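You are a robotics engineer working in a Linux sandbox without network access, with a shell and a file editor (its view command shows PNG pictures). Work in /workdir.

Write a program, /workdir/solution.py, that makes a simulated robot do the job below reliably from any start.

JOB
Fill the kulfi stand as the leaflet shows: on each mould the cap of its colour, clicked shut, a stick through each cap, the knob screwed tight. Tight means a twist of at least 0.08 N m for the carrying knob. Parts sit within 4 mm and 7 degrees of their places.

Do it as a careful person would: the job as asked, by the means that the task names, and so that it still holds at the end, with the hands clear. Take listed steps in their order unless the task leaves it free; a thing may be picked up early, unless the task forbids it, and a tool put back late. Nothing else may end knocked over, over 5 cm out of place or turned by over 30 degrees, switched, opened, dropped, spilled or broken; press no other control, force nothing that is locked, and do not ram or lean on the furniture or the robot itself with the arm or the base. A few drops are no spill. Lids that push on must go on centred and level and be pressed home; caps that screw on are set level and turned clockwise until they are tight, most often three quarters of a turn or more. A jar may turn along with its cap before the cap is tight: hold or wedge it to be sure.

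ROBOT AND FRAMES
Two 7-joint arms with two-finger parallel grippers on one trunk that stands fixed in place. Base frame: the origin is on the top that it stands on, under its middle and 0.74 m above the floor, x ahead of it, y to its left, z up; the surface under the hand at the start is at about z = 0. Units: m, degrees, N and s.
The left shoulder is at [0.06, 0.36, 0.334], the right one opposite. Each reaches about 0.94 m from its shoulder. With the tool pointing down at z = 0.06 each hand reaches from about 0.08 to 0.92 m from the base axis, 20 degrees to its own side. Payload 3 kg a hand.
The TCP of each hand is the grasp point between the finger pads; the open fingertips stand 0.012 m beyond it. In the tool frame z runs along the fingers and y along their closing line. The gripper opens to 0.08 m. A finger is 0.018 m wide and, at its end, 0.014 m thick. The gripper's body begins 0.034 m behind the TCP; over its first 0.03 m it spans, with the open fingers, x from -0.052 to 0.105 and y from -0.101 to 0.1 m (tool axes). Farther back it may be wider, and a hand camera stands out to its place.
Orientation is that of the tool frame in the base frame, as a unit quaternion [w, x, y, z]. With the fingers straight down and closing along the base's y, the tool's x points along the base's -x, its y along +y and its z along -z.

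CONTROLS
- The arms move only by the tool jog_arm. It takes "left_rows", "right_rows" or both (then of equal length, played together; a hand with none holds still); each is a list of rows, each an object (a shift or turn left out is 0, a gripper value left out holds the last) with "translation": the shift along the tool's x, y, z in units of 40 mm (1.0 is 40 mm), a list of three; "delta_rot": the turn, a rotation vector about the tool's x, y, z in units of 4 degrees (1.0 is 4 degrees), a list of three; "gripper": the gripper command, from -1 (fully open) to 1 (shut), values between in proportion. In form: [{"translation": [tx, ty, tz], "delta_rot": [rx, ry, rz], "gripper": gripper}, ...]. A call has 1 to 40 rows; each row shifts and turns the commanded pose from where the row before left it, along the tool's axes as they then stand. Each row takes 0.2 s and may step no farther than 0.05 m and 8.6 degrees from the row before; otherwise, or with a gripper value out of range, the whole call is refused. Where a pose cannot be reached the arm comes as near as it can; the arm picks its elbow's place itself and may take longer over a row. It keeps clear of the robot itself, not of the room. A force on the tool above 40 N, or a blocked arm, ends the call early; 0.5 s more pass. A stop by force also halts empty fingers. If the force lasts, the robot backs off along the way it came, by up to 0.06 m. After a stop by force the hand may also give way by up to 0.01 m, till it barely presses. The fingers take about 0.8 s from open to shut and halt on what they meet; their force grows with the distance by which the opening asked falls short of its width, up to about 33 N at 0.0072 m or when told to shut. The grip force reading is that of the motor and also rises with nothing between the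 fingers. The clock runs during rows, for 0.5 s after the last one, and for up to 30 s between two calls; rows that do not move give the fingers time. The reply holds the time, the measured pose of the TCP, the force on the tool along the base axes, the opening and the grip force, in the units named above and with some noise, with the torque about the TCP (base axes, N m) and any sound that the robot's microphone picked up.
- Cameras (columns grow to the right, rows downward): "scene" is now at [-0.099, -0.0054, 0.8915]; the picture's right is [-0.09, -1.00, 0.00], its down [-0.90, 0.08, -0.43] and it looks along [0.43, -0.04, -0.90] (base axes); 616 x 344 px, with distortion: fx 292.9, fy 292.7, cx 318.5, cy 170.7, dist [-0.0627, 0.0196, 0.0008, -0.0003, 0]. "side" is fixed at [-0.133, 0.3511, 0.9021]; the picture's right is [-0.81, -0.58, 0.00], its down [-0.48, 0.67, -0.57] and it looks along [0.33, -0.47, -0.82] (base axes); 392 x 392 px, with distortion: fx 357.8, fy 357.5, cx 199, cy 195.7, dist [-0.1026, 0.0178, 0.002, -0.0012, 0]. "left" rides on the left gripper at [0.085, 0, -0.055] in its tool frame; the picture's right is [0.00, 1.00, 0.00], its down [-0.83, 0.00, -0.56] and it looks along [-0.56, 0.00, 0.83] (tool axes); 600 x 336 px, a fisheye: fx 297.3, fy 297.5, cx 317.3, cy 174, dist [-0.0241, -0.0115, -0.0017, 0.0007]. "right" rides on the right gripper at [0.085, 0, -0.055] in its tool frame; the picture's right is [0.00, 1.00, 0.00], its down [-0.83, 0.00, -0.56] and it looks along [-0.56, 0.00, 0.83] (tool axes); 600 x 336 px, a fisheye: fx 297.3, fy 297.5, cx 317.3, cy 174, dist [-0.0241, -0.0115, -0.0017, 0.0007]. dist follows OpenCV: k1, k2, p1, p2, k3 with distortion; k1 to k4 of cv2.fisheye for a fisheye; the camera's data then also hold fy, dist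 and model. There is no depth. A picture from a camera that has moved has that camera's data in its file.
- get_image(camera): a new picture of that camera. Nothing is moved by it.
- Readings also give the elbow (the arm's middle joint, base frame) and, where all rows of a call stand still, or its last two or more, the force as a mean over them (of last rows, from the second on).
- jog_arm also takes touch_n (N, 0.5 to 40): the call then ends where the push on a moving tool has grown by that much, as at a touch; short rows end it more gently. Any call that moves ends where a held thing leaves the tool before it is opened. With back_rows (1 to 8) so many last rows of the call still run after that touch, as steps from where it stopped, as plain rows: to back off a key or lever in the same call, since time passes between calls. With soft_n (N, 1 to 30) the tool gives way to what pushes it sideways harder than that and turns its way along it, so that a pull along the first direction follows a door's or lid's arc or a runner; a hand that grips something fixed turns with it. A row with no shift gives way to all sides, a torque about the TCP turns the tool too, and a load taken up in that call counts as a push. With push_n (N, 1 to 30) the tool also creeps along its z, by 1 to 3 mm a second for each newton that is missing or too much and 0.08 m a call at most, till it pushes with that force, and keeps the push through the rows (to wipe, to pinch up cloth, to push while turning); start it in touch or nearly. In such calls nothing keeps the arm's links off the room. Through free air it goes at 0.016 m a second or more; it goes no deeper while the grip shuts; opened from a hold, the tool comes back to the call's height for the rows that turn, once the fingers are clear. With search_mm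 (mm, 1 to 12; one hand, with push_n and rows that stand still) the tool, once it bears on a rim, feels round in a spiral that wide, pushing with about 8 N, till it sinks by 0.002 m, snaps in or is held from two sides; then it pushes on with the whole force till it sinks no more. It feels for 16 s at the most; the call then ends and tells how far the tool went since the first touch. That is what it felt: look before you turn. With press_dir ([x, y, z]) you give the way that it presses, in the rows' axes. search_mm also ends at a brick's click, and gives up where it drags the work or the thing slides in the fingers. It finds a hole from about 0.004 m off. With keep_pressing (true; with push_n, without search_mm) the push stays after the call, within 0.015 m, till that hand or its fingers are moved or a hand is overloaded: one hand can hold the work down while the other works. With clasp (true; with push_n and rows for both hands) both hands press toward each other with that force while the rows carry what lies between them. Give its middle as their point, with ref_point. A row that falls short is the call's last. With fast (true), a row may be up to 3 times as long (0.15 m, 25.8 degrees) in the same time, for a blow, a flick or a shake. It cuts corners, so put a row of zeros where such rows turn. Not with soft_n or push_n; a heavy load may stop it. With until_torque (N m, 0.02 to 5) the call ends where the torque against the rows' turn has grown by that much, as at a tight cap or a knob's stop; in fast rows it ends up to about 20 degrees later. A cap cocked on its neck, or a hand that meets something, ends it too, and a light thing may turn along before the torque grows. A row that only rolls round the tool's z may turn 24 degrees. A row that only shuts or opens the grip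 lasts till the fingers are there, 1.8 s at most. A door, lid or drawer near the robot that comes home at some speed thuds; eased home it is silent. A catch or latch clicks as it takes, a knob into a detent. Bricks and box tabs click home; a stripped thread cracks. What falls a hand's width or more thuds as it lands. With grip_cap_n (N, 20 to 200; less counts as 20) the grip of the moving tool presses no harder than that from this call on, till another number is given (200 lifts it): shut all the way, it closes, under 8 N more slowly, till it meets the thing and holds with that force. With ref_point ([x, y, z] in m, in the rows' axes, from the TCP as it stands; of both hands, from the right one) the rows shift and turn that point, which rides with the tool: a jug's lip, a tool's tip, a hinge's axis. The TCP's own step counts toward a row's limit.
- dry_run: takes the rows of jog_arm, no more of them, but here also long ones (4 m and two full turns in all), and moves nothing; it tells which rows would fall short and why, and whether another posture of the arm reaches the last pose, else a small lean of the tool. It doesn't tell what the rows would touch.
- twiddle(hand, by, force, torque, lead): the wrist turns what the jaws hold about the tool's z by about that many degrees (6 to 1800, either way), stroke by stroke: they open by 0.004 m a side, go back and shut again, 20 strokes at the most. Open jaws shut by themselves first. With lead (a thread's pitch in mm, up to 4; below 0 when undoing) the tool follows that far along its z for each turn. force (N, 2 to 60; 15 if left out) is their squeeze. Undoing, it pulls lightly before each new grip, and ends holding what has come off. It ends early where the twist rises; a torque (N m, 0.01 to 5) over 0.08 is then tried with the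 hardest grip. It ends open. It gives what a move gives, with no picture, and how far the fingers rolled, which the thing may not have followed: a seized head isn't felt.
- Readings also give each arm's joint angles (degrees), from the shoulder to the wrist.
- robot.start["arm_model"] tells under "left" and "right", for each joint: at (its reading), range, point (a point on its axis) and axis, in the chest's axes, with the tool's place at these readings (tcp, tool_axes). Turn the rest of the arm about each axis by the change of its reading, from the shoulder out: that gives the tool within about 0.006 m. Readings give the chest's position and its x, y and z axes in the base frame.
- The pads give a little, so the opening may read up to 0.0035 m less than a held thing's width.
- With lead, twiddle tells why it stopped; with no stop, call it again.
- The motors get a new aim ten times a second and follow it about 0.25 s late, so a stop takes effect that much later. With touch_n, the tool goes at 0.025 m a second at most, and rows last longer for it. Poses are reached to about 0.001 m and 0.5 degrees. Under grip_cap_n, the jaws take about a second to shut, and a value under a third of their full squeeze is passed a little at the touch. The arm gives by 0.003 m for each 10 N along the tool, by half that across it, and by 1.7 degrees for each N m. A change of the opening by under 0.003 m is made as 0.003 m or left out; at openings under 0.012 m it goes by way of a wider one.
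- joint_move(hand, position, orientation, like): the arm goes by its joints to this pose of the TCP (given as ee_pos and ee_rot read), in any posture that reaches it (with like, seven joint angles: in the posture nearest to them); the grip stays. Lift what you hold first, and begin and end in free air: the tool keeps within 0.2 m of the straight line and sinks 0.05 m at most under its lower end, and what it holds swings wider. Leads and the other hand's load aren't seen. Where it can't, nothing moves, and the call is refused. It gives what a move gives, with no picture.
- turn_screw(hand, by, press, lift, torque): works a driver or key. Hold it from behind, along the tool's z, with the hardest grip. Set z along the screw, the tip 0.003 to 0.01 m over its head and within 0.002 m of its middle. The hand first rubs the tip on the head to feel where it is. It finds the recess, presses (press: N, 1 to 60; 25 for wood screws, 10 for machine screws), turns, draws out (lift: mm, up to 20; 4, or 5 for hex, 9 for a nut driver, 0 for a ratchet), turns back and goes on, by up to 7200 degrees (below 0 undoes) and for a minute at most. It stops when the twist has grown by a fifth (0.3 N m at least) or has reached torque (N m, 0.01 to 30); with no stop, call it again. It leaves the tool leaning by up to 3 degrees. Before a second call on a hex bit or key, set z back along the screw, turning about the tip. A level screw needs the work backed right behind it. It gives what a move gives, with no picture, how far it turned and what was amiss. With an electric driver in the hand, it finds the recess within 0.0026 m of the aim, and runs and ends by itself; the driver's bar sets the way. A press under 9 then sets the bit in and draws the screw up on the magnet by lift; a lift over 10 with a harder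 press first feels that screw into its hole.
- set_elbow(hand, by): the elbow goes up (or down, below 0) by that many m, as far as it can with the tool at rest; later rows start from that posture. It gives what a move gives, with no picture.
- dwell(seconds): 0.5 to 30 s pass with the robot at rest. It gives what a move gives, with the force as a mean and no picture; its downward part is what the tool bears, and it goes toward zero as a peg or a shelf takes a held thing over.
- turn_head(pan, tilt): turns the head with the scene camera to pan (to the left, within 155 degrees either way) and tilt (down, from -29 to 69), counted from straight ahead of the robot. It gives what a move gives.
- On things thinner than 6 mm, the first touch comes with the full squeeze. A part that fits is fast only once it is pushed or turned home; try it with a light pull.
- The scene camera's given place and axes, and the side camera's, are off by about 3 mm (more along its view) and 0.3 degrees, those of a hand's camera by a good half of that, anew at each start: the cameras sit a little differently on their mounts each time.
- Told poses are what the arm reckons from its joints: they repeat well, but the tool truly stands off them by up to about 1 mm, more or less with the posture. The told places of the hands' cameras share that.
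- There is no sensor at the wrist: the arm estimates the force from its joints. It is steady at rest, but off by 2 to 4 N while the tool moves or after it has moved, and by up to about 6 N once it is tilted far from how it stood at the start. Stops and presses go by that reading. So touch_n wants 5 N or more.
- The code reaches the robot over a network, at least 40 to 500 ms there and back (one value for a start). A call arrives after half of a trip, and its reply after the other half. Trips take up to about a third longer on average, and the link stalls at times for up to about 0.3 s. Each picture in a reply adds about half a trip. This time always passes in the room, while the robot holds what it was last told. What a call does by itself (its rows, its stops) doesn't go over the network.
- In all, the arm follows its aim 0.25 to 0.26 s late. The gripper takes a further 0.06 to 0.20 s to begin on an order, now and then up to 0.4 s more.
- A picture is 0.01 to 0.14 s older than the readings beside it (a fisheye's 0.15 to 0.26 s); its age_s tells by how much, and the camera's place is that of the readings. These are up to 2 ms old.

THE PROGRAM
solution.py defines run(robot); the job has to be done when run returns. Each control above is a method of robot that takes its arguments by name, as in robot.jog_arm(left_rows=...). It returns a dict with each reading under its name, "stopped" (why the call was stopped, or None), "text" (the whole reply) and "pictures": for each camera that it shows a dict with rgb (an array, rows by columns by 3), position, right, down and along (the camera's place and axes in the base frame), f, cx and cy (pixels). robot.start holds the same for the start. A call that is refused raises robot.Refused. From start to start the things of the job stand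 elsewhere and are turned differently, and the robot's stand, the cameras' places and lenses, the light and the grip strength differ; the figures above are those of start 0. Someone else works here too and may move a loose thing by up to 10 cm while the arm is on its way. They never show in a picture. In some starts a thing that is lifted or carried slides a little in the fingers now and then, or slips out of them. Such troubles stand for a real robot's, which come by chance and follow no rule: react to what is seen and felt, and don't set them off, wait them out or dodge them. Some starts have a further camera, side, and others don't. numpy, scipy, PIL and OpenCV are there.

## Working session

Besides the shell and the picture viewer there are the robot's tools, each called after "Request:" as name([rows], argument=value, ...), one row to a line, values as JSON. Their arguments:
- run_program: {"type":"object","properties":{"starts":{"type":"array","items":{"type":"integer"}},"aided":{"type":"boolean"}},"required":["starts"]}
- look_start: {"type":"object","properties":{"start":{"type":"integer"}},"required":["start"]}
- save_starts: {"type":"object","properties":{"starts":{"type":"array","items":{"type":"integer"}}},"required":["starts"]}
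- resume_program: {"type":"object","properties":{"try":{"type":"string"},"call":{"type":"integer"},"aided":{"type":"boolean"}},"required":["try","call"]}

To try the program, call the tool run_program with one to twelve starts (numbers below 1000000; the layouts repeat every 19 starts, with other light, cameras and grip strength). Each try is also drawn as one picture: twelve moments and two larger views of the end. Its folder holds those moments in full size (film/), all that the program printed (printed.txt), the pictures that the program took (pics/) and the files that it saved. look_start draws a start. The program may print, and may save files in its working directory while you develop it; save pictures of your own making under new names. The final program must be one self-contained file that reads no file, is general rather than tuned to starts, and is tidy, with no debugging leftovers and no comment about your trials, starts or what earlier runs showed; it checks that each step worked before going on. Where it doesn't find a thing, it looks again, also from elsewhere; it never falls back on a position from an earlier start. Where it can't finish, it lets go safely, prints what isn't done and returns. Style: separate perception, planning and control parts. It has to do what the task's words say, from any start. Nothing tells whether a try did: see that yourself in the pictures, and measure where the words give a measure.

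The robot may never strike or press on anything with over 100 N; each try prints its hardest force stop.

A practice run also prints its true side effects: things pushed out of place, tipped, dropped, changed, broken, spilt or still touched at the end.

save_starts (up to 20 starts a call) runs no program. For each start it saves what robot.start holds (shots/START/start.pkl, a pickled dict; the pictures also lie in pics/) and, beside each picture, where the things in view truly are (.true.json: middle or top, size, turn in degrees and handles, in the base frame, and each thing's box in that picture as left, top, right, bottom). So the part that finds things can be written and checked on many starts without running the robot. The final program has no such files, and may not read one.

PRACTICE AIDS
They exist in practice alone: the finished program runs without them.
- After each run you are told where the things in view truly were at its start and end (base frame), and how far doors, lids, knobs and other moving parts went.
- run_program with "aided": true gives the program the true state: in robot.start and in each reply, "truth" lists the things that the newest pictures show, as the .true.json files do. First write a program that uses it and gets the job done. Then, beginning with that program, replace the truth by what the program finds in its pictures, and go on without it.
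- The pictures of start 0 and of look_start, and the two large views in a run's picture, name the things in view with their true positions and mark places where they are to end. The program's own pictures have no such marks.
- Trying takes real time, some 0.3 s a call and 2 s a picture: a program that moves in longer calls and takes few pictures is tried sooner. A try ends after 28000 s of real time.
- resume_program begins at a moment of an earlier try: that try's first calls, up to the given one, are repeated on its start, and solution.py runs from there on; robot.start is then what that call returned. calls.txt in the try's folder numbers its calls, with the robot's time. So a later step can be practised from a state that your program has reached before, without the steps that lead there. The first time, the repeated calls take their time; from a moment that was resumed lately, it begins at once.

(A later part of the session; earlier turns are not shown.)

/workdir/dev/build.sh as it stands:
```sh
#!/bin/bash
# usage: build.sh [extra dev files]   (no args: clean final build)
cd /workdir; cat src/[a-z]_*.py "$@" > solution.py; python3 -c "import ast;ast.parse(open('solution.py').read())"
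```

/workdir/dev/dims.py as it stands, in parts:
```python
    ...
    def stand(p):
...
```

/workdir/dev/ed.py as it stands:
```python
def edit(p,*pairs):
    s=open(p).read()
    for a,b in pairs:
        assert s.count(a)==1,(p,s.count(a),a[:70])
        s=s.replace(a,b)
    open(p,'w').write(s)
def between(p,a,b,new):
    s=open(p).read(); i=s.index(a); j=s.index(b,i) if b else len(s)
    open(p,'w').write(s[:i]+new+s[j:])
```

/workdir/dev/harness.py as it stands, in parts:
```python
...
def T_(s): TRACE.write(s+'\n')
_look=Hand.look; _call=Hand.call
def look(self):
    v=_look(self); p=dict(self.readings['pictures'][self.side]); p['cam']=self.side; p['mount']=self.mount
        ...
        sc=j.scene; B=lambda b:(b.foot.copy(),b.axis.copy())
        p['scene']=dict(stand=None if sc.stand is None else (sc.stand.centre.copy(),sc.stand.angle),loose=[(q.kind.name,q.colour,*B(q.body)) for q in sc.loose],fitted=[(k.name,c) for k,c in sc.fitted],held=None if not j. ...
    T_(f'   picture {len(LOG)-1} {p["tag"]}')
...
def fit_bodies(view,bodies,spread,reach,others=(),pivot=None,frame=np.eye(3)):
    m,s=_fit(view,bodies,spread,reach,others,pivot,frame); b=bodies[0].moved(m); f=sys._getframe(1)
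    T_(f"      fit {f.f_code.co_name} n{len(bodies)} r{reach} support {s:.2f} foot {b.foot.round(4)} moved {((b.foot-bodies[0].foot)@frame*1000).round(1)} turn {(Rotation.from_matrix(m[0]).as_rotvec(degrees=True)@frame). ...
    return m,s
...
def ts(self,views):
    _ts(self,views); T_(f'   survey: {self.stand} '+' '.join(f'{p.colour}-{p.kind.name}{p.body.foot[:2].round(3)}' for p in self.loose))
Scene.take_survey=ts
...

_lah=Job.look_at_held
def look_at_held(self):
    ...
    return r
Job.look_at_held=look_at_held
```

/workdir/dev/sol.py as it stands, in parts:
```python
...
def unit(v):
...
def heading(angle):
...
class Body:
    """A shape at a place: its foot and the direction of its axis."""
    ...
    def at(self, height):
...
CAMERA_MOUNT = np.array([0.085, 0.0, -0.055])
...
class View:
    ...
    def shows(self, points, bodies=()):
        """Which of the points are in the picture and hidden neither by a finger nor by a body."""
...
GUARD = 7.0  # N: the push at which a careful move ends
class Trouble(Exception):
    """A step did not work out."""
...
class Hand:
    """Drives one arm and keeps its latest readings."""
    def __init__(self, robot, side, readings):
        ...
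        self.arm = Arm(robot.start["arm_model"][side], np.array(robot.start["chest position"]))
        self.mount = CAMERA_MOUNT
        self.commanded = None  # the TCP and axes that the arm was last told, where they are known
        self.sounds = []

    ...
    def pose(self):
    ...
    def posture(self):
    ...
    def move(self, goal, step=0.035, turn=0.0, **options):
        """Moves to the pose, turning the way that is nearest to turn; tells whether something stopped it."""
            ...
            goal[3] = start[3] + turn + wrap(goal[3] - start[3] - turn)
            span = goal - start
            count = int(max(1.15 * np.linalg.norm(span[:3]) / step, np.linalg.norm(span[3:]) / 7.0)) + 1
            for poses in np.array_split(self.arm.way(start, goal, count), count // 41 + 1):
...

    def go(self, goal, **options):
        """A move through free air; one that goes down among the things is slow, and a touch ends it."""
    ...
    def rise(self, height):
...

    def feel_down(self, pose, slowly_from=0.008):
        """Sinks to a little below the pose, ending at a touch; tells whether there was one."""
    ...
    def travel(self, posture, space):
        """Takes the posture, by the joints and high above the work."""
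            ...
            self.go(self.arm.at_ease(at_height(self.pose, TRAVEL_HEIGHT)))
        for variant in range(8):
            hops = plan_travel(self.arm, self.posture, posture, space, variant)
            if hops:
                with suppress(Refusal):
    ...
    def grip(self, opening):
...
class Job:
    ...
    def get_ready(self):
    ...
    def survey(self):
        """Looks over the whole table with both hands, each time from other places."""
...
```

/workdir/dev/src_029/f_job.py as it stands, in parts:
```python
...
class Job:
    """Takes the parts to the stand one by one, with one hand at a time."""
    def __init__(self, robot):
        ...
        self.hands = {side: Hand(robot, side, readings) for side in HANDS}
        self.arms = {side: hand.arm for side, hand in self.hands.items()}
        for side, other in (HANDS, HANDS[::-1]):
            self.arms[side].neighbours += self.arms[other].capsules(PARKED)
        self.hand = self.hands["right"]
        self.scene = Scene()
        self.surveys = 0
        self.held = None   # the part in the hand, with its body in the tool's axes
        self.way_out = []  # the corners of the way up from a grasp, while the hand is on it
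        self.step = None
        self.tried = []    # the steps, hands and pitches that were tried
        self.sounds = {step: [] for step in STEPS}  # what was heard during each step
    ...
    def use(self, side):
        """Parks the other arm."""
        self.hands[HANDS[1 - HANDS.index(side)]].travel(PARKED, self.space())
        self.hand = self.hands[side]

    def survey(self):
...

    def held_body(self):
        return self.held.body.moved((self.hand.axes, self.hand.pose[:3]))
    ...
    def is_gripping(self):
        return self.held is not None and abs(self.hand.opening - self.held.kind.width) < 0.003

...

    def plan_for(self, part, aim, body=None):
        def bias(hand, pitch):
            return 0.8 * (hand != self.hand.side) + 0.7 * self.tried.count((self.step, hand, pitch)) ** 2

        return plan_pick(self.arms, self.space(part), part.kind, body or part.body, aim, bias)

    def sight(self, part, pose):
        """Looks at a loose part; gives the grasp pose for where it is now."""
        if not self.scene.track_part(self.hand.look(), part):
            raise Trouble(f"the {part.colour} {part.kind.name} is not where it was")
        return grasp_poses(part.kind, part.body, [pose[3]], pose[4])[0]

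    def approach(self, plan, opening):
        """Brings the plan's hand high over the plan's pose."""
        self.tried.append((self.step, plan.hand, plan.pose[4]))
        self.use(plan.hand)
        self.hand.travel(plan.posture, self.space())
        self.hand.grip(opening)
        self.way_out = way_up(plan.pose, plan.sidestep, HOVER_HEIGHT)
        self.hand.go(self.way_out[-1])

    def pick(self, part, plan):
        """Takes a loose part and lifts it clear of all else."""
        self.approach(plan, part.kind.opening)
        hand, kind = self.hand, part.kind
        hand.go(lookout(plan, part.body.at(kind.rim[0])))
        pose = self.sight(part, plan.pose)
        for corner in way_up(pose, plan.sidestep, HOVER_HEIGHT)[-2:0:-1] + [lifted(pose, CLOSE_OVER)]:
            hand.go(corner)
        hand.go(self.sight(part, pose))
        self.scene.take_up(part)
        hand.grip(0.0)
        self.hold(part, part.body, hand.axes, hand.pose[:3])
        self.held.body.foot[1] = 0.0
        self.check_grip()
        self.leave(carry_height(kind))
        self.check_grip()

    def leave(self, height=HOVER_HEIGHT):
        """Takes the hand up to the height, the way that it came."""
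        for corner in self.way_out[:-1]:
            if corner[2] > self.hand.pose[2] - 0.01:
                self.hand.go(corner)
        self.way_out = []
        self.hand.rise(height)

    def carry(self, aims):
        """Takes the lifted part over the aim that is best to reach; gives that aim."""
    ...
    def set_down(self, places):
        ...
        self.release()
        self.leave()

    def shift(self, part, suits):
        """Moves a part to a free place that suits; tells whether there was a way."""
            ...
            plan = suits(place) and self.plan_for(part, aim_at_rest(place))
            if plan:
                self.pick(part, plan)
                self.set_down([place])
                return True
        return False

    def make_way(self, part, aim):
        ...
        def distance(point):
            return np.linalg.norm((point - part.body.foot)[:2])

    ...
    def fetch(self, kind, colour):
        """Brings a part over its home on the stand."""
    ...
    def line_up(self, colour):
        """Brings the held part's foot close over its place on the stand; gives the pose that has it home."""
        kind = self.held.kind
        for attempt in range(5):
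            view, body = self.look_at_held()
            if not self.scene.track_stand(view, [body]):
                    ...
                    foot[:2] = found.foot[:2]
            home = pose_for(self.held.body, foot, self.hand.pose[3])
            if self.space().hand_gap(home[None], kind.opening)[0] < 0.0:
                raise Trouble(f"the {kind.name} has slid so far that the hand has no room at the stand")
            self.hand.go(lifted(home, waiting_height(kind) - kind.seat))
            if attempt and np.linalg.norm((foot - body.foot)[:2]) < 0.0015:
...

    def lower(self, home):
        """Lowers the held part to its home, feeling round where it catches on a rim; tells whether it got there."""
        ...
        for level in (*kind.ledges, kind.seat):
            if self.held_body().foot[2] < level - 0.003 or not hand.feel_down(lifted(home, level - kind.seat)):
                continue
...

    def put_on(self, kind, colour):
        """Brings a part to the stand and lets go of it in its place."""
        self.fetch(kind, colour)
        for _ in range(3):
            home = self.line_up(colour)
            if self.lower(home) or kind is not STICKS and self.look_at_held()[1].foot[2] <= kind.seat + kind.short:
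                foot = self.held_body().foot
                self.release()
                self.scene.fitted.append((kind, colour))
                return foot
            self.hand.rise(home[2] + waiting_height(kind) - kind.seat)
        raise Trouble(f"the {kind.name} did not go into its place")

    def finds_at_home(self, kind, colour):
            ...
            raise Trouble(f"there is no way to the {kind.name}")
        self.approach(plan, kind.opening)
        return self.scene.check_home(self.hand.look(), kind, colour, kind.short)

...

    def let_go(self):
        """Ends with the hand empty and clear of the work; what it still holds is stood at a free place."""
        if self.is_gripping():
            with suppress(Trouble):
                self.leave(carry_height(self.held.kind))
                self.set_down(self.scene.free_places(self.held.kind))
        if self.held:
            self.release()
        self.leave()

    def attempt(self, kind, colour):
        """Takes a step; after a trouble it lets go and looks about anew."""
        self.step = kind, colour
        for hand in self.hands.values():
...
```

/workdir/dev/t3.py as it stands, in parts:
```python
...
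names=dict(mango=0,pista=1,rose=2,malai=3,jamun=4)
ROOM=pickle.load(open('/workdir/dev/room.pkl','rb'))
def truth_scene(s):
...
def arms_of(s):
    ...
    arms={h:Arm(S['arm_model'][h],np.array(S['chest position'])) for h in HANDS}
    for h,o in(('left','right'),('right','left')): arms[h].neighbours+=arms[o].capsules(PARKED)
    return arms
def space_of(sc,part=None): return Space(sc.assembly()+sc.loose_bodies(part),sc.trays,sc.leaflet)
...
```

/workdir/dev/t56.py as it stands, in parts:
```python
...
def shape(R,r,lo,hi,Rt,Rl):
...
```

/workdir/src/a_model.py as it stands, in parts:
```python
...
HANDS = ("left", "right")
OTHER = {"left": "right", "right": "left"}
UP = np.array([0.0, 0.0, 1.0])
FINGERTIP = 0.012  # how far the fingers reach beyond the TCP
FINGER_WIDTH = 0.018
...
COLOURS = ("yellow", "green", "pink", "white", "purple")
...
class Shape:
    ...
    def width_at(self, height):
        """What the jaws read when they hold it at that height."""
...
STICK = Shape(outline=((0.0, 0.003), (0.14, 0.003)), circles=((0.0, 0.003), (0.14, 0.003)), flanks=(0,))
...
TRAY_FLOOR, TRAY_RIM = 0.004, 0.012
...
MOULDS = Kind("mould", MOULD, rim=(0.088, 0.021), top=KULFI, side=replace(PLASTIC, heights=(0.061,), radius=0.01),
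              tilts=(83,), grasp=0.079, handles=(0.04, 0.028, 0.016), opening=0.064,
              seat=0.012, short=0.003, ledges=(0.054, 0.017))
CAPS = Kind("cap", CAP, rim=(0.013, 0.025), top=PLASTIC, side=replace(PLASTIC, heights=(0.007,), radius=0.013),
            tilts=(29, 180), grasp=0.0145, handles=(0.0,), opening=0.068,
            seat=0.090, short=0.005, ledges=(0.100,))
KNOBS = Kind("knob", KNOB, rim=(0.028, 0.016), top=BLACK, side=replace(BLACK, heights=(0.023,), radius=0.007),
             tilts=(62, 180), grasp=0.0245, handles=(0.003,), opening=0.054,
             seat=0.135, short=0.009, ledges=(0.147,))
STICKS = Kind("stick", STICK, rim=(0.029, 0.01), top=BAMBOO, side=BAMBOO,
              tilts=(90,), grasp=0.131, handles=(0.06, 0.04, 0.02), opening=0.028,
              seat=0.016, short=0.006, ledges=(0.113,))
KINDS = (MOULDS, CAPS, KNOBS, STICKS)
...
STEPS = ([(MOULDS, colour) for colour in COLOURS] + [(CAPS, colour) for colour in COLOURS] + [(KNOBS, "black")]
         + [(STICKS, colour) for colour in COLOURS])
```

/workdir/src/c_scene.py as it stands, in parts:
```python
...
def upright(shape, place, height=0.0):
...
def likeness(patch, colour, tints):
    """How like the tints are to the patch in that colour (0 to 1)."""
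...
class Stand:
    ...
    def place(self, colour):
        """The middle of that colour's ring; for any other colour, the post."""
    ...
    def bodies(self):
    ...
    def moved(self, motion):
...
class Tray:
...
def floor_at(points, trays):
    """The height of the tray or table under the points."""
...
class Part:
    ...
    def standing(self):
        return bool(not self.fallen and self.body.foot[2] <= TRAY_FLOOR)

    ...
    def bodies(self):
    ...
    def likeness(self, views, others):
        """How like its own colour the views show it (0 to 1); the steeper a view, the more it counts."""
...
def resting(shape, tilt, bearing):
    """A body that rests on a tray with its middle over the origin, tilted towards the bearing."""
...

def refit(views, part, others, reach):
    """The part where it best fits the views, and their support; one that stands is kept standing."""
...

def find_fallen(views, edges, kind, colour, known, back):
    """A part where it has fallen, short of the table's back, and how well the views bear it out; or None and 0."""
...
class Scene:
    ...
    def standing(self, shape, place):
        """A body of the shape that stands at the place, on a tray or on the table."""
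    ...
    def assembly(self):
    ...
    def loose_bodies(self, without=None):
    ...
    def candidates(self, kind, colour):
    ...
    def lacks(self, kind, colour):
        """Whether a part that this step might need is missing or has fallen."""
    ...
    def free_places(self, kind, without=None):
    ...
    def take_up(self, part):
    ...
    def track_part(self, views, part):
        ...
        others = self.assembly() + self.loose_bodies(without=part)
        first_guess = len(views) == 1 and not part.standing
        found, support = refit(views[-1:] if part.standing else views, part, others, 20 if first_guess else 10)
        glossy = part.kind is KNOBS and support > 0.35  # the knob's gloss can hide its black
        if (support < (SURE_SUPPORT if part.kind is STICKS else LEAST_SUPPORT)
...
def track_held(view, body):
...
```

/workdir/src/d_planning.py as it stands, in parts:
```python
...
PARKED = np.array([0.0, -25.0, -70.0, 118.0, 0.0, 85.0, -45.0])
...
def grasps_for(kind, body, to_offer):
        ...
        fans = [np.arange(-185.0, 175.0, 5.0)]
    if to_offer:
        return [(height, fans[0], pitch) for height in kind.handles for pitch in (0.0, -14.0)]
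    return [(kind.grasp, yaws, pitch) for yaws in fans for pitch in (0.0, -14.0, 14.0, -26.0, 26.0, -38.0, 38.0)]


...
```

```bash
cd /workdir; cat > /tmp/e.py <<'E'
import sys; sys.path.insert(0,'/workdir/dev')
from ed import *
A,B,C,D,E_,F=[f'/workdir/src/{n}.py' for n in 'a_model b_vision c_scene d_planning e_control f_job'.split()]
edit(C,('self.body.foot[2] <= TRAY_FLOOR)','self.body.foot[2] < TRAY_FLOOR + 0.001)'))
between(C,'def refit(','def find_fallen(','''def refit(views, part, bodies, others, reach):
    """The part where these bodies of it best fit the views, and their support; one that stands is kept standing."""
    side = unit(np.cross(UP, part.body.axis) + [1e-6, 0, 0])
    spread = [0.003, 0.003, 0, 0, 0, 0] if part.standing else [0.003, 0.003, 0.003, 6, 6, 6]
    motion, support = fit_bodies(views, bodies, spread, reach, others, part.body.middle,
                                 np.c_[np.cross(side, UP), side, UP])
    return replace(part, body=part.body.moved(motion)), support


def settle(views, part, others):
    """The part where it best fits the views that look down on it, and how well they bear it out."""
    middle = part.body.middle
    weights = np.array([view.shows(middle[None], others)[0] * unit(view.eye - middle)[2] for view in views])
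    views = [views[i] for i in np.argsort(-weights)[:3] if weights[i] > min(0.7, 0.9 * weights.max())]
    part, support = refit(views, part, [part.body], others, 11)
    return part, support * min(2 * part.likeness(views, others), 1)


''')
edit(C,('''        first_guess = len(views) == 1 and not part.standing
        found, support = refit(views[-1:] if part.standing else views, part, others, 20 if first_guess else 10)
''','''        reach = 10 if part.standing or len(views) > 1 else 20
        found, support = refit(views[-1:] if part.standing else views, part, part.bodies(), others, reach)
'''))
edit(E_,
('''        self.mount = CAMERA_MOUNT
''','''        self.other = None
        self.mount = CAMERA_MOUNT
        self.held = None       # the part between the fingers, with its body in the tool's axes
        self.width = 0.0       # what the jaws should read on that part
        self.way_out = []      # the corners of the way up from a grasp, while the hand is on it
'''),
('''            span = goal - start
''','''            goal[4] = start[4] + wrap(goal[4] - start[4])
            span = goal - start
'''),
('''    def feel_down(''','''    def leave(self, height=HOVER_HEIGHT):
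        """Goes up to the height at the least, the way that it came."""
        for corner in self.way_out[:-1]:
            if corner[2] > self.pose[2] - 0.01:
                self.go(corner)
        height, self.way_out = max([height] + [corner[2] for corner in self.way_out]), []
        self.rise(height)

    def feel_down('''),
('''        for variant in range(8):
            hops = plan_travel(self.arm, self.posture, posture, space, variant)
''','''        arm = self.arm.among(self.other.arm.capsules(self.other.posture), self.held and self.held.body)
        for variant in range(8):
            hops = plan_travel(arm, self.posture, posture, space, variant)
'''),
('''    def look(self):''','''    def seize(self, part, height):
        """Shuts the jaws on a part at that height along it."""
        self.grip(0.0)
        self.held, self.width = replace(part, body=in_tool(part.body, self.pose)), part.kind.shape.width_at(height)
        self.check_grip()

    def release(self):
        self.grip(self.held.kind.opening)
        self.held = None

    def is_gripping(self):
        return self.held is not None and abs(self.opening - self.width) < 0.003

    def check_grip(self):
        if not self.is_gripping():
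            raise Trouble(f"the {self.held.kind.name} is not between the fingers")

    def held_body(self):
        return self.held.body.moved((self.axes, self.pose[:3]))

    def look_at_held(self):
        """Sees how the part sits between the fingers; gives the view and the part's body."""
        view = self.look()
        self.check_grip()
        body = track_held(view, self.held.body.moved((view.tool, view.tcp)))
        if body is None:
            raise Trouble(f"the held {self.held.kind.name} can't be made out")
        self.held.body = body.moved((view.tool.T, -view.tool.T @ view.tcp))
        return view, body

    def look(self):'''))
edit(F,
('''        self.arms = {side: hand.arm for side, hand in self.hands.items()}
        for side, other in (HANDS, HANDS[::-1]):
            self.arms[side].neighbours += self.arms[other].capsules(PARKED)
''','''        for side, hand in self.hands.items():
            hand.other = self.hands[OTHER[side]]
            hand.arm = hand.arm.among(hand.other.arm.capsules(PARKED))
        self.arms = {side: hand.arm for side, hand in self.hands.items()}
'''),
('''        self.held = None   # the part in the hand, with its body in the tool's axes
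        self.way_out = []  # the corners of the way up from a grasp, while the hand is on it
''',''),
('''        self.tried = []    # the''','''        self.tried = []  # the'''),
('''        """Parks the other arm."""
        self.hands[HANDS[1 - HANDS.index(side)]].travel(PARKED, self.space())
        self.hand = self.hands[side]
''','''        """Goes on with that hand; the other one is parked, unless it offers a part."""
        self.hand = self.hands[side]
        if not self.hand.other.held:
            self.hand.other.travel(PARKED, self.space())
'''))
between(F,'    def held_body(self):','    def shift(self','''    def plan_for(self, part, aim, body=None):
        def bias(hand, pitch):
            return 0.8 * (hand != self.hand.side) + 0.7 * self.tried.count((self.step, hand, pitch)) ** 2

        return plan_pick(self.arms, self.space(part), part.kind, body or part.body, aim, bias)

    def approach(self, plan):
        """Brings the plan's hand high over the plan's pose."""
        self.use(plan.hand)
        self.hand.travel(plan.posture, self.space())
        self.hand.way_out = way_up(plan.pose, plan.sidestep, HOVER_HEIGHT)
        self.hand.go(self.hand.way_out[-1])

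    def come_close(self, plan):
        """Goes on down to close over the plan's pose."""
        for corner in way_up(plan.pose, plan.sidestep, HOVER_HEIGHT)[-2:0:-1] + [lifted(plan.pose, CLOSE_OVER)]:
            self.hand.go(corner)

    def sight(self, part, plan, views):
        """Adds a view of a part to the views, and sets the plan's pose to where the part is now."""
        bearing = part.body.bearing
        views.append(self.hand.look())
        if not self.scene.track_part(views, part):
            raise Trouble(f"the {part.colour} {part.kind.name} is not where it was")
        turn = wrap(part.body.bearing - bearing)
        yaw = plan.pose[3] + (turn if abs(turn) < 25 else 0.0)
        plan.pose = grasp_poses(part.body, plan.height, [yaw], plan.pose[4], self.scene.trays)[0]

    def grasp(self, part, plan):
        """Comes down on a part, looking twice on the way, and shuts the jaws on it."""
        self.tried.append((self.step, plan.hand, plan.pose[4]))
        self.approach(plan)
        hand, views = self.hand, []
        hand.grip(part.kind.opening)
        hand.go(lookout(plan, part.body.at(part.kind.rim[0]) if part.standing else plan.pose[:3]))
        self.sight(part, plan, views)
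        self.come_close(plan)
        self.sight(part, plan, views)
        if hand.move(plan.pose, touch_n=GUARD) and hand.pose[2] > plan.pose[2] + 0.002:
            raise Trouble(f"the fingers met something beside the {part.colour} {part.kind.name}")
        self.scene.take_up(part)
        hand.seize(part, plan.height)

    def pick(self, part, plan):
        """Takes a loose part and lifts it clear of all else."""
        self.grasp(part, plan)
        self.hand.leave(carry_height(part.kind))
        self.hand.check_grip()

    def carry(self, aims):
        """Takes the lifted part over the aim that is best to reach; gives that aim."""
        hand, kind, space, options = self.hand, self.hand.held.kind, self.space(), []
        for aim in aims:
            ends, costs = aim.poses(kind, hand.held.body, space)
            if len(ends):
                goals, costs = plan_carries(hand.arm, hand.posture[None], hand.pose[None], ends, costs, space)
                options.append((costs[0], goals[0], aim))
        cost, goal, aim = min(options, key=lambda option: option[0], default=(np.inf, None, None))
        if not np.isfinite(cost):
            raise Trouble(f"there is no way to carry the {kind.name}")
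        hand.go(at_height(goal, hand.pose[2]), turn=goal[3] - hand.pose[3])
        hand.check_grip()
        return aim

    def set_down(self, places):
        """Stands the lifted part at one of the places."""
        hand, foot = self.hand, self.carry([aim_at_rest(place) for place in places]).foot
        with suppress(Trouble):
            hand.look_at_held()
        hand.check_grip()
        rest = pose_for(hand.held.body, foot, hand.pose[3])
        hand.go(lifted(rest, CLOSE_OVER + 0.01))
        hand.feel_down(rest)
        self.scene.loose.append(replace(hand.held, body=upright(hand.held.kind.shape, foot, foot[2])))
        hand.release()
        hand.leave()

    def lay_back(self, plan):
        """Lays the held part back where that plan took it."""
        self.approach(plan)
        self.come_close(plan)
        self.hand.feel_down(plan.pose)
        self.hand.release()

    def hand_over(self, aim):
        """Holds the part upright between the arms, where the other hand takes it from above."""
        giver, part = self.hand, self.hand.held
        meeting = plan_handover(self.arms, giver.side, part.kind, part.body, aim, self.space())
        if meeting is None:
            raise Trouble(f"there is no way to hand the {part.kind.name} over")
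        giver.travel(meeting[0], self.space())
        giver.check_grip()
        self.grasp(replace(part, body=giver.held_body()), meeting[1])
        giver.release()
        self.hand.leave()
        giver.go(backed_off(giver.pose))
        giver.travel(PARKED, self.space())
        self.hand.go(at_height(self.hand.pose, carry_height(part.kind)))
        self.hand.check_grip()

    def right(self, part, aim):
        """Gets a fallen part upright into a hand by way of the other one; tells whether there was a way to take it."""
        plan = self.plan_for(part, None)
        if plan is None and part.kind is STICKS:
            part.body = Body(STICK, part.body.at(STICK.height), -part.body.axis)
            plan = self.plan_for(part, None)
        if plan is None:
            return False
        self.pick(part, plan)
        try:
            self.hand_over(aim)
        except Trouble:
            if self.hands[plan.hand].is_gripping():
                self.hand.leave()
                self.lay_back(plan)
            raise
        return True

''')
edit(F,
('''            return np.linalg.norm((point - part.body.foot)[:2])''','''            return np.linalg.norm((point - part.body.middle)[:2])'''),
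('''                if plan:
                    self.pick(part, plan)
                    self.carry([aim])
                    return
''','''                if plan:
                    self.pick(part, plan)
                if plan or part.fallen and self.right(part, aim):
                    self.carry([aim])
                    return
'''),
('''        kind = self.held.kind
        for attempt in range(5):
            view, body = self.look_at_held()''','''        hand, kind = self.hand, self.hand.held.kind
        for attempt in range(5):
            view, body = hand.look_at_held()'''),
('home = pose_for(self.held.body, foot, self.hand.pose[3])','home = pose_for(hand.held.body, foot, hand.pose[3])'),
('            self.hand.go(lifted(home, waiting_height(kind) - kind.seat))','            hand.go(lifted(home, waiting_height(kind) - kind.seat))'),
('''        self.fetch(kind, colour)
        for _ in range(3):
            home = self.line_up(colour)
            if self.lower(home) or kind is not STICKS and self.look_at_held()[1].foot[2] <= kind.seat + kind.short:
                foot = self.held_body().foot
                self.release()
                self.scene.fitted.append((kind, colour))
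                return foot
            self.hand.rise(''','''        self.fetch(kind, colour)
        hand = self.hand
        for _ in range(3):
            home = self.line_up(colour)
            if self.lower(home) or kind is not STICKS and hand.look_at_held()[1].foot[2] <= kind.seat + kind.short:
                foot = hand.held_body().foot
                hand.release()
                self.scene.fitted.append((kind, colour))
                return foot
            hand.rise('''),
('''        self.approach(plan, kind.opening)
''','''        self.approach(plan)
        self.hand.grip(kind.opening)
'''),
('''        self.leave()
        if not self.scene.check_home''','''        self.hand.leave()
        if not self.scene.check_home'''))
between(F,'    def let_go(self):','    def attempt(self','''    def let_go(self):
        """Ends with the hands empty and clear of the work; what is still held is stood at a free place."""
        if self.hand.is_gripping():
            with suppress(Trouble):
                self.hand.leave(carry_height(self.hand.held.kind))
                self.use(self.hand.side)
                self.set_down(self.scene.free_places(self.hand.held.kind))
        for hand in (self.hand, self.hand.other):
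            if hand.held:
                hand.release()
            hand.leave()

''')
s=open(F).read()
i=s.index('    def lower(self'); j=s.index('    def put_on(')
s=s[:i]+s[i:j].replace('self.held_body()','hand.held_body()').replace('self.check_grip()','hand.check_grip()').replace('self.held.kind','self.hand.held.kind')+s[j:]
open(F,'w').write(s)
edit('/workdir/dev/harness.py',("held=None if not j.held else (j.held.kind.name,j.held.colour,*B(j.held.body))","held=None if not self.held else (self.held.kind.name,self.held.colour,*B(self.held.body))"),
('_lah=Job.look_at_held','_lah=Hand.look_at_held'),('Job.look_at_held=look_at_held','Hand.look_at_held=look_at_held'),
("{p.body.foot[:2].round(3)}' for","{p.body.foot[:2].round(3)}'+(f'T{p.body.tilt:.0f}B{p.body.bearing:.0f}' if p.fallen else '') for"),
("f\"      fit {f.f_code.co_name} n","f\"      fit {f.f_back.f_code.co_name if f.f_code.co_name=='refit' else f.f_code.co_name} n"),
("    T_(f\"      fit ","    if f.f_back.f_code.co_name!='settle': T_(f\"      fit "))
edit('/workdir/dev/t3.py',("arms[h].neighbours+=arms[o].capsules(PARKED)","arms[h]=arms[h].among(arms[o].capsules(PARKED))"))
E
python3 /tmp/e.py; grep -n 'self\.held\|self\.check_grip\|self\.leave\|self\.release\|self\.way_out' src/f_job.py; export OMP_NUM_THREADS=1 OPENBLAS_NUM_THREADS=1; python3 -m pyflakes --version 2>&1 | head -1; (python3 dev/t3.py 0 1 2 3 4 5 6 7 8 > /tmp/o0.txt 2>&1 & sleep 2; python3 dev/t3.py 9 10 11 12 13 14 15 16 17 18 > /tmp/o1.txt 2>&1; wait); cat /tmp/o0.txt /tmp/o1.txt
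```

```text
python3.13: No module named pyflakes
0 r:0.5 r:0.9 r:0.2 r:0.0 r-14:3.4 | l:2.5 l-14:4.7 l:1.1 l:3.5 NONE | r+14:4.1 | r:1.0 r:1.3 r:0.6 r:0.5 r:0.9 27s
1 r:0.2 l:1.8 r:0.9 r:0.0 NONE | l:1.5 l:2.7 l:1.2 l:0.7 l:2.6 | l:0.6 | l:0.2 l:0.7 l:0.2 r:1.5 r:1.1 30s
2 r:0.3 r:0.7 r:0.3 r:0.0 r:2.1 | l:1.9 l:3.8 l:1.2 l:1.9 NONE | r+14:4.2 | r:0.4 r:0.9 r:0.5 r:0.4 r:0.9 25s
3 r:0.2 r:0.2 r:0.1 r:0.1 r:0.6 | l:1.6 l:1.9 l:1.2 l:1.4 l-14:4.4 | l-26:3.7 | l:0.2 r:1.1 r:0.3 r:0.5 r:0.6 26s
4 r:0.2 r-14:1.8 r:0.1 r:0.1 r-14:3.5 | l:1.5 l:2.0 l:1.2 l:0.7 l:1.5 | l:0.4 | l:0.2 l:0.8 l:0.1 r:1.3 r:0.8 30s
5 r:0.2 l:1.6 r:0.9 r:0.2 r-14:3.5 | l:1.5 l:2.2 l:1.3 l:0.8 l:3.0 | l:0.6 | l:0.2 l:0.4 l:0.4 r:1.5 r:1.1 32s
6 r:0.2 l:1.9 r:0.9 r:0.0 r-14:3.0 | l:1.6 l:2.8 l:1.2 l:1.3 l-14:3.2 | l-14:2.1 | l:0.2 l:0.8 l:0.1 r:1.4 r:0.9 34s
7 r:0.9 l:1.8 l-14:2.9 l:0.2 r-26:4.6 | r:2.5 l:3.2 l:1.2 l:1.0 l:2.2 | l:0.6 | l:1.1 l:0.8 l:0.1 l:0.2 l:0.9 43s
8 r:0.2 r:0.5 r:0.1 r:0.0 r:3.3 | l:1.6 l:2.8 l:1.2 l:2.5 l-14:4.1 | l-26:3.7 | l:0.2 l:0.9 r:1.2 r:0.5 r:0.8 34s
9 r:0.2 r-14:1.7 r:0.1 r:0.0 r:3.2 | l:1.6 l:3.1 l:1.3 l:1.2 l:3.6 | l:0.5 | l:0.2 l:0.7 l:0.1 r:1.6 r:1.1 34s
10 r:1.6 l:3.5 r-14:2.6 r:0.6 r-14:2.9 | l:2.6 l:2.5 l:1.4 l:1.3 l:3.4 | l:0.6 | l:0.9 l:0.8 l:0.1 l:0.2 l:1.2 35s
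11 r:0.2 l:1.5 r:0.9 r:0.0 r-14:2.6 | l:1.6 l:2.4 l:1.2 l:1.0 l:2.8 | l:0.5 | l:0.2 l:0.4 l:0.3 r:1.5 r:1.1 33s
12 r:0.3 l:3.4 r:0.9 r:0.0 r-26:5.4 | l:1.7 l:2.2 l:1.3 l:0.9 l:3.4 | l:0.5 | l:0.4 l:0.7 l:0.2 l:0.2 r:2.1 40s
13 r:0.3 l-14:3.7 r:1.0 r:0.1 r-14:2.6 | l:1.5 l:1.6 l:1.2 l:0.7 l:1.1 | l:0.4 | l:0.3 l:0.7 l:0.2 l:0.2 r:1.4 34s
14 r:1.1 r:0.9 r:0.1 r:0.1 r:2.0 | l:1.7 l-14:4.4 l:1.2 l:3.9 NONE | r+14:4.9 | r:1.7 r:1.5 r:0.9 r:0.8 r:0.7 31s
15 r:0.2 r:0.2 r:0.1 r:0.0 r:2.5 | l:1.6 l:2.2 l:1.2 l:1.2 l-14:3.8 | l-26:3.5 | l:0.2 r:1.1 r:0.3 r:0.5 r:0.8 31s
16 r:0.7 l:3.1 l-14:3.3 l:1.8 r-14:4.7 | l:2.4 l:2.1 l:1.2 l:1.1 l:3.3 | l:0.7 | l:0.8 l:0.7 l:0.2 l:0.3 l:1.4 40s
17 r:0.2 l:1.8 r:0.9 r:0.0 r-14:2.6 | l:1.6 l:2.9 l:1.1 l:0.9 l:3.1 | l-14:2.1 | l:0.2 l:0.6 l:0.2 r:1.4 r:1.0 34s
18 r:0.2 r:0.3 r:0.1 r:0.1 r-14:4.1 | l:1.8 l-14:4.4 l:1.2 l:2.8 NONE | r+14:4.8 | r:0.6 r:0.8 r:0.6 r:0.6 r:1.0 30s
```

```bash
cd /workdir; export OMP_NUM_THREADS=1 OPENBLAS_NUM_THREADS=1; cat > /tmp/t.py <<'E'
import sys; sys.path.insert(0,'/workdir/dev')
from t3 import *
import types
old=types.ModuleType('old'); sys.modules['old']=old; exec(''.join(open(f).read() for f in sorted(glob.glob('/workdir/dev/src_029/[a-z]_*.py'))),old.__dict__)
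s=1; sc=truth_scene(s); arms=arms_of(s)
for kind,c in STEPS[:4]: sc.loose.remove(sc.candidates(kind,c)[0]); sc.fitted.append((kind,c))
part=sc.candidates(MOULDS,'purple')[0]; print(part.body.foot, sc.stand,[q.body.foot[:2] for q in sc.loose if q.kind is STICKS])
sp=space_of(sc,part)
print(plan_pick(arms,sp,MOULDS,part.body,aim_at_home(MOULDS,'purple',sc),lambda h,p:0))
osp=old.Space(sc.assembly()+sc.loose_bodies(part),sc.trays,sc.leaflet)
a=aim_at_home(MOULDS,'purple',sc)
print(old.plan_pick(arms,osp,old.MOULDS,part.body,old.Aim(a.foot,a.yaws,a.costs),lambda h,p:0))
E
python3 /tmp/t.py
```

```text
[0.162 0.248 0.   ] Stand(centre=array([0.401, 0.002]), angle=170.0) [array([ 0.453, -0.205]), array([ 0.449, -0.255]), array([ 0.444, -0.305]), array([ 0.44 , -0.355]), array([ 0.435, -0.405])]
None
Plan(hand='right', pose=array([  0.162 ,   0.248 ,   0.0808, 165.    , -14.    ]), sidestep=array([ 0.0471, -0.0518]), posture=array([-18.4833,  21.0047,  88.5717, 120.2091,  -8.0784,  60.7117, -90.7498]), cost=np.float64(4.965194867261241))
```

```bash
cd /workdir; export OMP_NUM_THREADS=1 OPENBLAS_NUM_THREADS=1; cat > /tmp/e.py <<'E'
import sys; sys.path.insert(0,'/workdir/dev')
from ed import *
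D='/workdir/src/d_planning.py'
between(D,'def grasp_poses(','def in_tool','''def grasp_poses(body, height, yaws, pitch, trays):
    """Poses that take a part at that height along it, if the fingertips can go so low; a tipped hand stays higher."""
    cos, sin = heading(abs(pitch))
    x, y, z = point = body.at(height)
    tips = max(z - FINGERTIP, floor_at(point, trays) + 0.1 * body.shape.radius)
    return np.array([[x, y, tips + FINGERTIP * cos + FINGER_WIDTH / 2 * sin, yaw, pitch] for yaw in yaws])


''')
E
python3 /tmp/e.py; python3 /tmp/t.py | cut -c1-200
cat > dev/t59.py <<'E'
from t3 import *
# handover plans for the standard grips
s=3; sc=truth_scene(s); arms=arms_of(s); sp=space_of(sc)
for kind,tilt,h,p in [(MOULDS,83,0.04,0),(MOULDS,83,0.016,-14),(STICKS,90,0.06,0),(STICKS,90,0.02,-14),(KNOBS,180,0.003,0),(KNOBS,62,0.003,0),(CAPS,180,0.0,0),(CAPS,180,0.0,-14)][int(sys.argv[1])::2]:
    for hand in HANDS:
        b=resting(kind.shape,tilt,0.0); pose=grasp_poses(b,h,[0.0],p,[Tray(np.zeros(2),0)])[0]; grip=in_tool(b,pose)
        t=time.time(); col='black' if kind is KNOBS else COLOURS[np.random.randint(5)]
        m=plan_handover(arms,hand,kind,grip,aim_at_home(kind,col,sc),sp)
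        if m is None: print(kind.name,tilt,h,p,hand,'NONE'); continue
        q,pl=m; g,tk=arms[hand],arms[OTHER[hand]]; _,_,tcp,tool=g.frames(q[None]); off=pose_of(tcp[0],tool[0])
        ok1=plan_travel(g.among(tk.capsules(PARKED),grip),PARKED,q,sp); ok2=plan_travel(tk.among(g.capsules(q)),PARKED,pl.posture,sp)
        qb=g.follow(q[None],[off[None],backed_off(off)[None]],sp)[0][0]; ok3=plan_travel(g.among(tk.capsules(pl.posture)),qb,PARKED,sp)
        print(kind.name,tilt,h,p,hand,col,'offer',off.round(2),q.round().astype(int),'take',pl.pose.round(2),pl.posture.round().astype(int),'%.1f'%pl.cost,[o and len(o) for o in (ok1,ok2,ok3)],'%.0fs'%(time.time()-t),flush=True)
E
(python3 dev/t59.py 0 > /tmp/o0.txt 2>&1 & sleep 2; python3 dev/t59.py 1 > /tmp/o1.txt 2>&1; wait); cat /tmp/o0.txt /tmp/o1.txt | tr -s ' '
```

```text
[0.162 0.248 0.   ] Stand(centre=array([0.401, 0.002]), angle=170.0) [array([ 0.453, -0.205]), array([ 0.449, -0.255]), array([ 0.444, -0.305]), array([ 0.44 , -0.355]), array([ 0.435, -0.405])]
Plan(hand='right', pose=array([  0.162 ,   0.248 ,   0.0808, 165.    , -14.    ]), sidestep=array([ 0.0471, -0.0518]), posture=array([-18.4833,  21.0047,  88.5717, 120.2091,  -8.0784,  60.7117, -90.74
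Plan(hand='right', pose=array([  0.162 ,   0.248 ,   0.0808, 165.    , -14.    ]), sidestep=array([ 0.0471, -0.0518]), posture=array([-18.4833,  21.0047,  88.5717, 120.2091,  -8.0784,  60.7117, -90.74
mould 83 0.04 0 left green offer [ 0.36 -0. 0.33 -130. -83. ] [ 22 3 2 134 74 95 -139] take [ 0.36 -0. 0.37 50. 0. ] [ 36 -17 12 119 4 78 -3] 0.2 [2, 2, 2] 8s
mould 83 0.04 0 right white offer [ 0.36 0. 0.33 130. -83. ] [ 22 3 2 134 74 95 -139] take [ 0.36 0. 0.37 310. 0. ] [ 50 -17 0 119 0 78 0] 0.2 [2, 2, 2] 8s
stick 90 0.06 0 left pink offer [ 0.36 0. 0.33 -130. -90. ] [ 25 6 -2 134 77 101 -141] take [ 0.35 -0.01 0.4 140. 0. ] [ 37 -19 11 115 3 83 -93] 0.3 [2, 2, 3] 10s
stick 90 0.06 0 right white offer [ 0.36 0. 0.33 130. -90. ] [ 25 6 -2 134 77 101 -141] take [ 0.35 0.01 0.4 220. 0. ] [ 51 -18 0 115 0 83 -90] 0.3 [2, 2, 2] 9s
knob 180 0.003 0 left black offer [ 0.36 -0. 0.45 -90. -180. ] [ 101 34 -43 137 -125 152 -101] take [ 0.36 0. 0.47 180. 0. ] [ 51 -14 -1 101 0 93 -130] 0.0 [4, 2, 4] 15s
knob 180 0.003 0 right black offer [ 0.36 -0. 0.45 90. 180. ] [ 101 34 -43 137 -125 153 -101] take [ 0.36 -0. 0.47 180. 0. ] [ 51 -14 -1 101 0 93 -130] 0.0 [2, 2, 2] 10s
cap 180 0.0 0 left white offer [ 0.36 0. 0.45 -70. -180. ] [ 101 34 -43 137 -125 152 -121] take [ 0.36 0. 0.46 200. 0. ] [ 51 -15 -1 103 0 92 -150] 0.1 [4, 2, 3] 13s
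cap 180 0.0 0 right pink offer [ 0.36 -0. 0.45 70. -180. ] [ 101 34 -43 137 -125 153 -121] take [ 0.36 0. 0.46 160. 0. ] [ 51 -15 -1 103 0 92 -150] 0.0 [2, 2, 2] 8s
mould 83 0.016 -14 left green offer [ 0.36 0. 0.33 -130. -97. ] [ 20 9 2 134 80 106 -143] take [ 0.36 -0. 0.39 50. 0. ] [ 36 -17 12 116 4 82 -3] 0.1 [2, 2, 3] 9s
mould 83 0.016 -14 right purple offer [ 0.36 0. 0.33 130. -97. ] [ 20 9 2 134 80 106 -143] take [ 0.36 0. 0.39 310. 0. ] [ 51 -17 0 115 0 81 0] 0.0 [2, 2, 2] 8s
stick 90 0.02 -14 left purple offer [ 0.36 0. 0.33 -130. -104. ] [ 18 13 4 133 82 111 -145] take [ 0.35 -0.01 0.44 -40. 0. ] [ 51 -18 -1 109 0 89 90] 0.4 [2, 2, 3] 10s
stick 90 0.02 -14 right white offer [ 0.36 -0. 0.33 130. -104. ] [ 18 13 4 133 82 111 -145] take [ 0.35 0.01 0.44 220. 0. ] [ 51 -17 -1 109 0 89 -90] 0.0 [2, 2, 2] 9s
knob 62 0.003 0 left NONE
knob 62 0.003 0 right NONE
cap 180 0.0 -14 left green offer [ 0.36 -0. 0.45 -150. 166. ] [ 83 23 -19 139 -128 152 -48] take [ 0.36 0. 0.47 120. 0. ] [ 51 -15 -1 102 0 92 -70] 0.1 [3, 2, 3] 11s
cap 180 0.0 -14 right yellow offer [ 0.36 -0. 0.45 130. 166. ] [ 95 28 -31 134 -116 150 -59] take [ 0.36 -0. 0.47 400. 0. ] [ 51 -15 -1 102 0 92 90] 0.2 [2, 2, 3] 9s
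```

```bash
cd /workdir; export OMP_NUM_THREADS=1 OPENBLAS_NUM_THREADS=1; cat > /tmp/e.py <<'E'
import sys; sys.path.insert(0,'/workdir/dev')
from ed import *
D='/workdir/src/d_planning.py'
edit(D,('''    if to_offer:
        return [(height, fans[0], pitch) for height in kind.handles for pitch in (0.0, -14.0)]
''','''    if to_offer:
        handles = kind.handles if abs(body.tilt - max(kind.tilts)) < 25 else ()
        return [(height, fans[0], pitch) for height in handles for pitch in (0.0, -14.0)]
'''))
E
python3 /tmp/e.py
cat > dev/e13.py <<'E'

_do=Job.do
def drop(job,rng,kind,colour,low):
    TAG[0]='drop-'+colour+'-'+kind.name; T_('== '+TAG[0]); job.step=None
    try:
        cands=[q for q in job.scene.candidates(kind,colour) if q.standing]
        if not cands: return
        part=cands[rng.integers(len(cands))]
        plan=job.plan_for(part,aim_at_home(kind,colour,job.scene))
        if not plan: return
        job.grasp(part,plan); h=job.hand; p=h.pose
        if low:
            h.go(lifted(p,0.045)); p=h.pose; p[4]+=rng.uniform(25,40); p[3]+=rng.uniform(-20,20)
            if kind is KNOBS: p[2]-=0.03
        else:
            h.leave(carry_height(kind)); p=h.pose; p[:2]+=rng.uniform(0.1,0.5)*(job.scene.stand.place(colour)-p[:2])
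        try: h.go(p)
        except Trouble: pass
        T_(f'DROP {TAG[0]} from {h.pose.round(3)}')
        h.release(); h.way_out=[]; h.rise(0.3)
    except Trouble as t:
        with suppress(Trouble): job.let_go()
def do(job):
    global KINDS
    job.get_ready(); job.survey()
    rng=np.random.default_rng(int(abs(job.scene.stand.centre[1])*1e4+job.hands['left'].mount[0]*1e7))
    cs=list(rng.permutation(COLOURS))
    for i,(kind,low) in enumerate(DROPS): drop(job,rng,kind,'black' if kind is KNOBS else cs[i%5],low)
    TAG[0]='fallen'; job.survey()
    if ONLY:
        for kind in ONLY:
            for colour in 3*[c for k,c in STEPS if k is kind and job.scene.lacks(k,c)][:1 if kind is STICKS else 5]:
                if kind is STICKS: job.scene.loose.sort(key=lambda q:not q.fallen)
                if (kind,colour) in job.faults: job.attempt(kind,colour)
        job.faults={}
    else:
        job.get_ready=lambda:0; sv=job.survey; job.survey=lambda:setattr(job,'survey',sv); _do(job)
Job.do=do
E
echo 'DROPS=[(MOULDS,1),(MOULDS,1)]; ONLY=[MOULDS]' > dev/cfg.py; dev/build.sh dev/harness.py dev/cfg.py dev/e13.py
```

```text
(no output)
```

Request:
run_program(starts=[3], aided=true)

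```text
start 3: the program ran to its end; ended at 609 s after 322 calls; force stops 0; side effects: none; picture: runs/031_start3/film.png
truly, at the start (base frame, m): kulfi stand middle [0.401, -0.057, 0.074], turned -78.0 degrees; mango mould middle [0.288, 0.137, 0.048], turned -87.0 degrees; bamboo stick middle [0.459, -0.258, 0.074], turned -88.0 degrees; pista mould middle [0.419, 0.304, 0.048], turned -87.0 degrees; bamboo stick middle [0.461, -0.308, 0.074], turned -88.0 degrees; rose mould middle [0.359, 0.211, 0.048], turned -87.0 degrees; bamboo stick middle [0.462, -0.358, 0.074], turned -88.0 degrees; malai mould middle [0.425, 0.135, 0.048], turned -46.0 degrees; bamboo stick middle [0.464, -0.408, 0.074], turned -88.0 degrees; jamun mould middle [0.289, 0.252, 0.048], turned -43.0 degrees; bamboo stick middle [0.465, -0.458, 0.074], turned -88.0 degrees; yellow mould cap middle [0.362, -0.341, 0.016], turned -88.0 degrees; green mould cap middle [0.272, -0.349, 0.016], turned -88.0 degrees; pink mould cap middle [0.364, -0.256, 0.016], turned -88.0 degrees; white mould cap middle [0.274, -0.264, 0.016], turned -88.0 degrees; purple mould cap middle [0.279, -0.434, 0.016], turned -88.0 degrees
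truly, at the end (base frame, m): kulfi stand middle [0.401, -0.057, 0.074], turned -78.0 degrees; mango mould middle [0.255, 0.323, 0.048], turned -63.0 degrees; bamboo stick middle [0.459, -0.258, 0.074], turned -88.0 degrees; pista mould middle [0.442, 0.331, 0.021], turned -33.0 degrees; bamboo stick middle [0.461, -0.308, 0.074], turned -88.0 degrees; rose mould middle [0.357, 0.212, 0.021], turned -106.0 degrees; bamboo stick middle [0.462, -0.358, 0.074], turned -88.0 degrees; malai mould middle [0.425, 0.135, 0.048], turned -46.0 degrees; bamboo stick middle [0.464, -0.408, 0.074], turned -88.0 degrees; jamun mould middle [0.289, 0.252, 0.048], turned -43.0 degrees; bamboo stick middle [0.465, -0.458, 0.074], turned -88.0 degrees; yellow mould cap middle [0.362, -0.341, 0.016], turned -88.0 degrees; green mould cap middle [0.272, -0.349, 0.016], turned -88.0 degrees; pink mould cap middle [0.364, -0.256, 0.016], turned -88.0 degrees; white mould cap middle [0.274, -0.264, 0.016], turned -88.0 degrees; purple mould cap middle [0.279, -0.434, 0.016], turned -88.0 degrees
green mould: the green mould is not where it was; looking again
pink mould: the pink mould is not where it was; looking again
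green mould: the green mould is not where it was; looking again
pink mould: there is no way to take the pink mould; looking again
green mould: the mould is not to be seen; looking again
pink mould: the pink mould is not where it was; looking again
```

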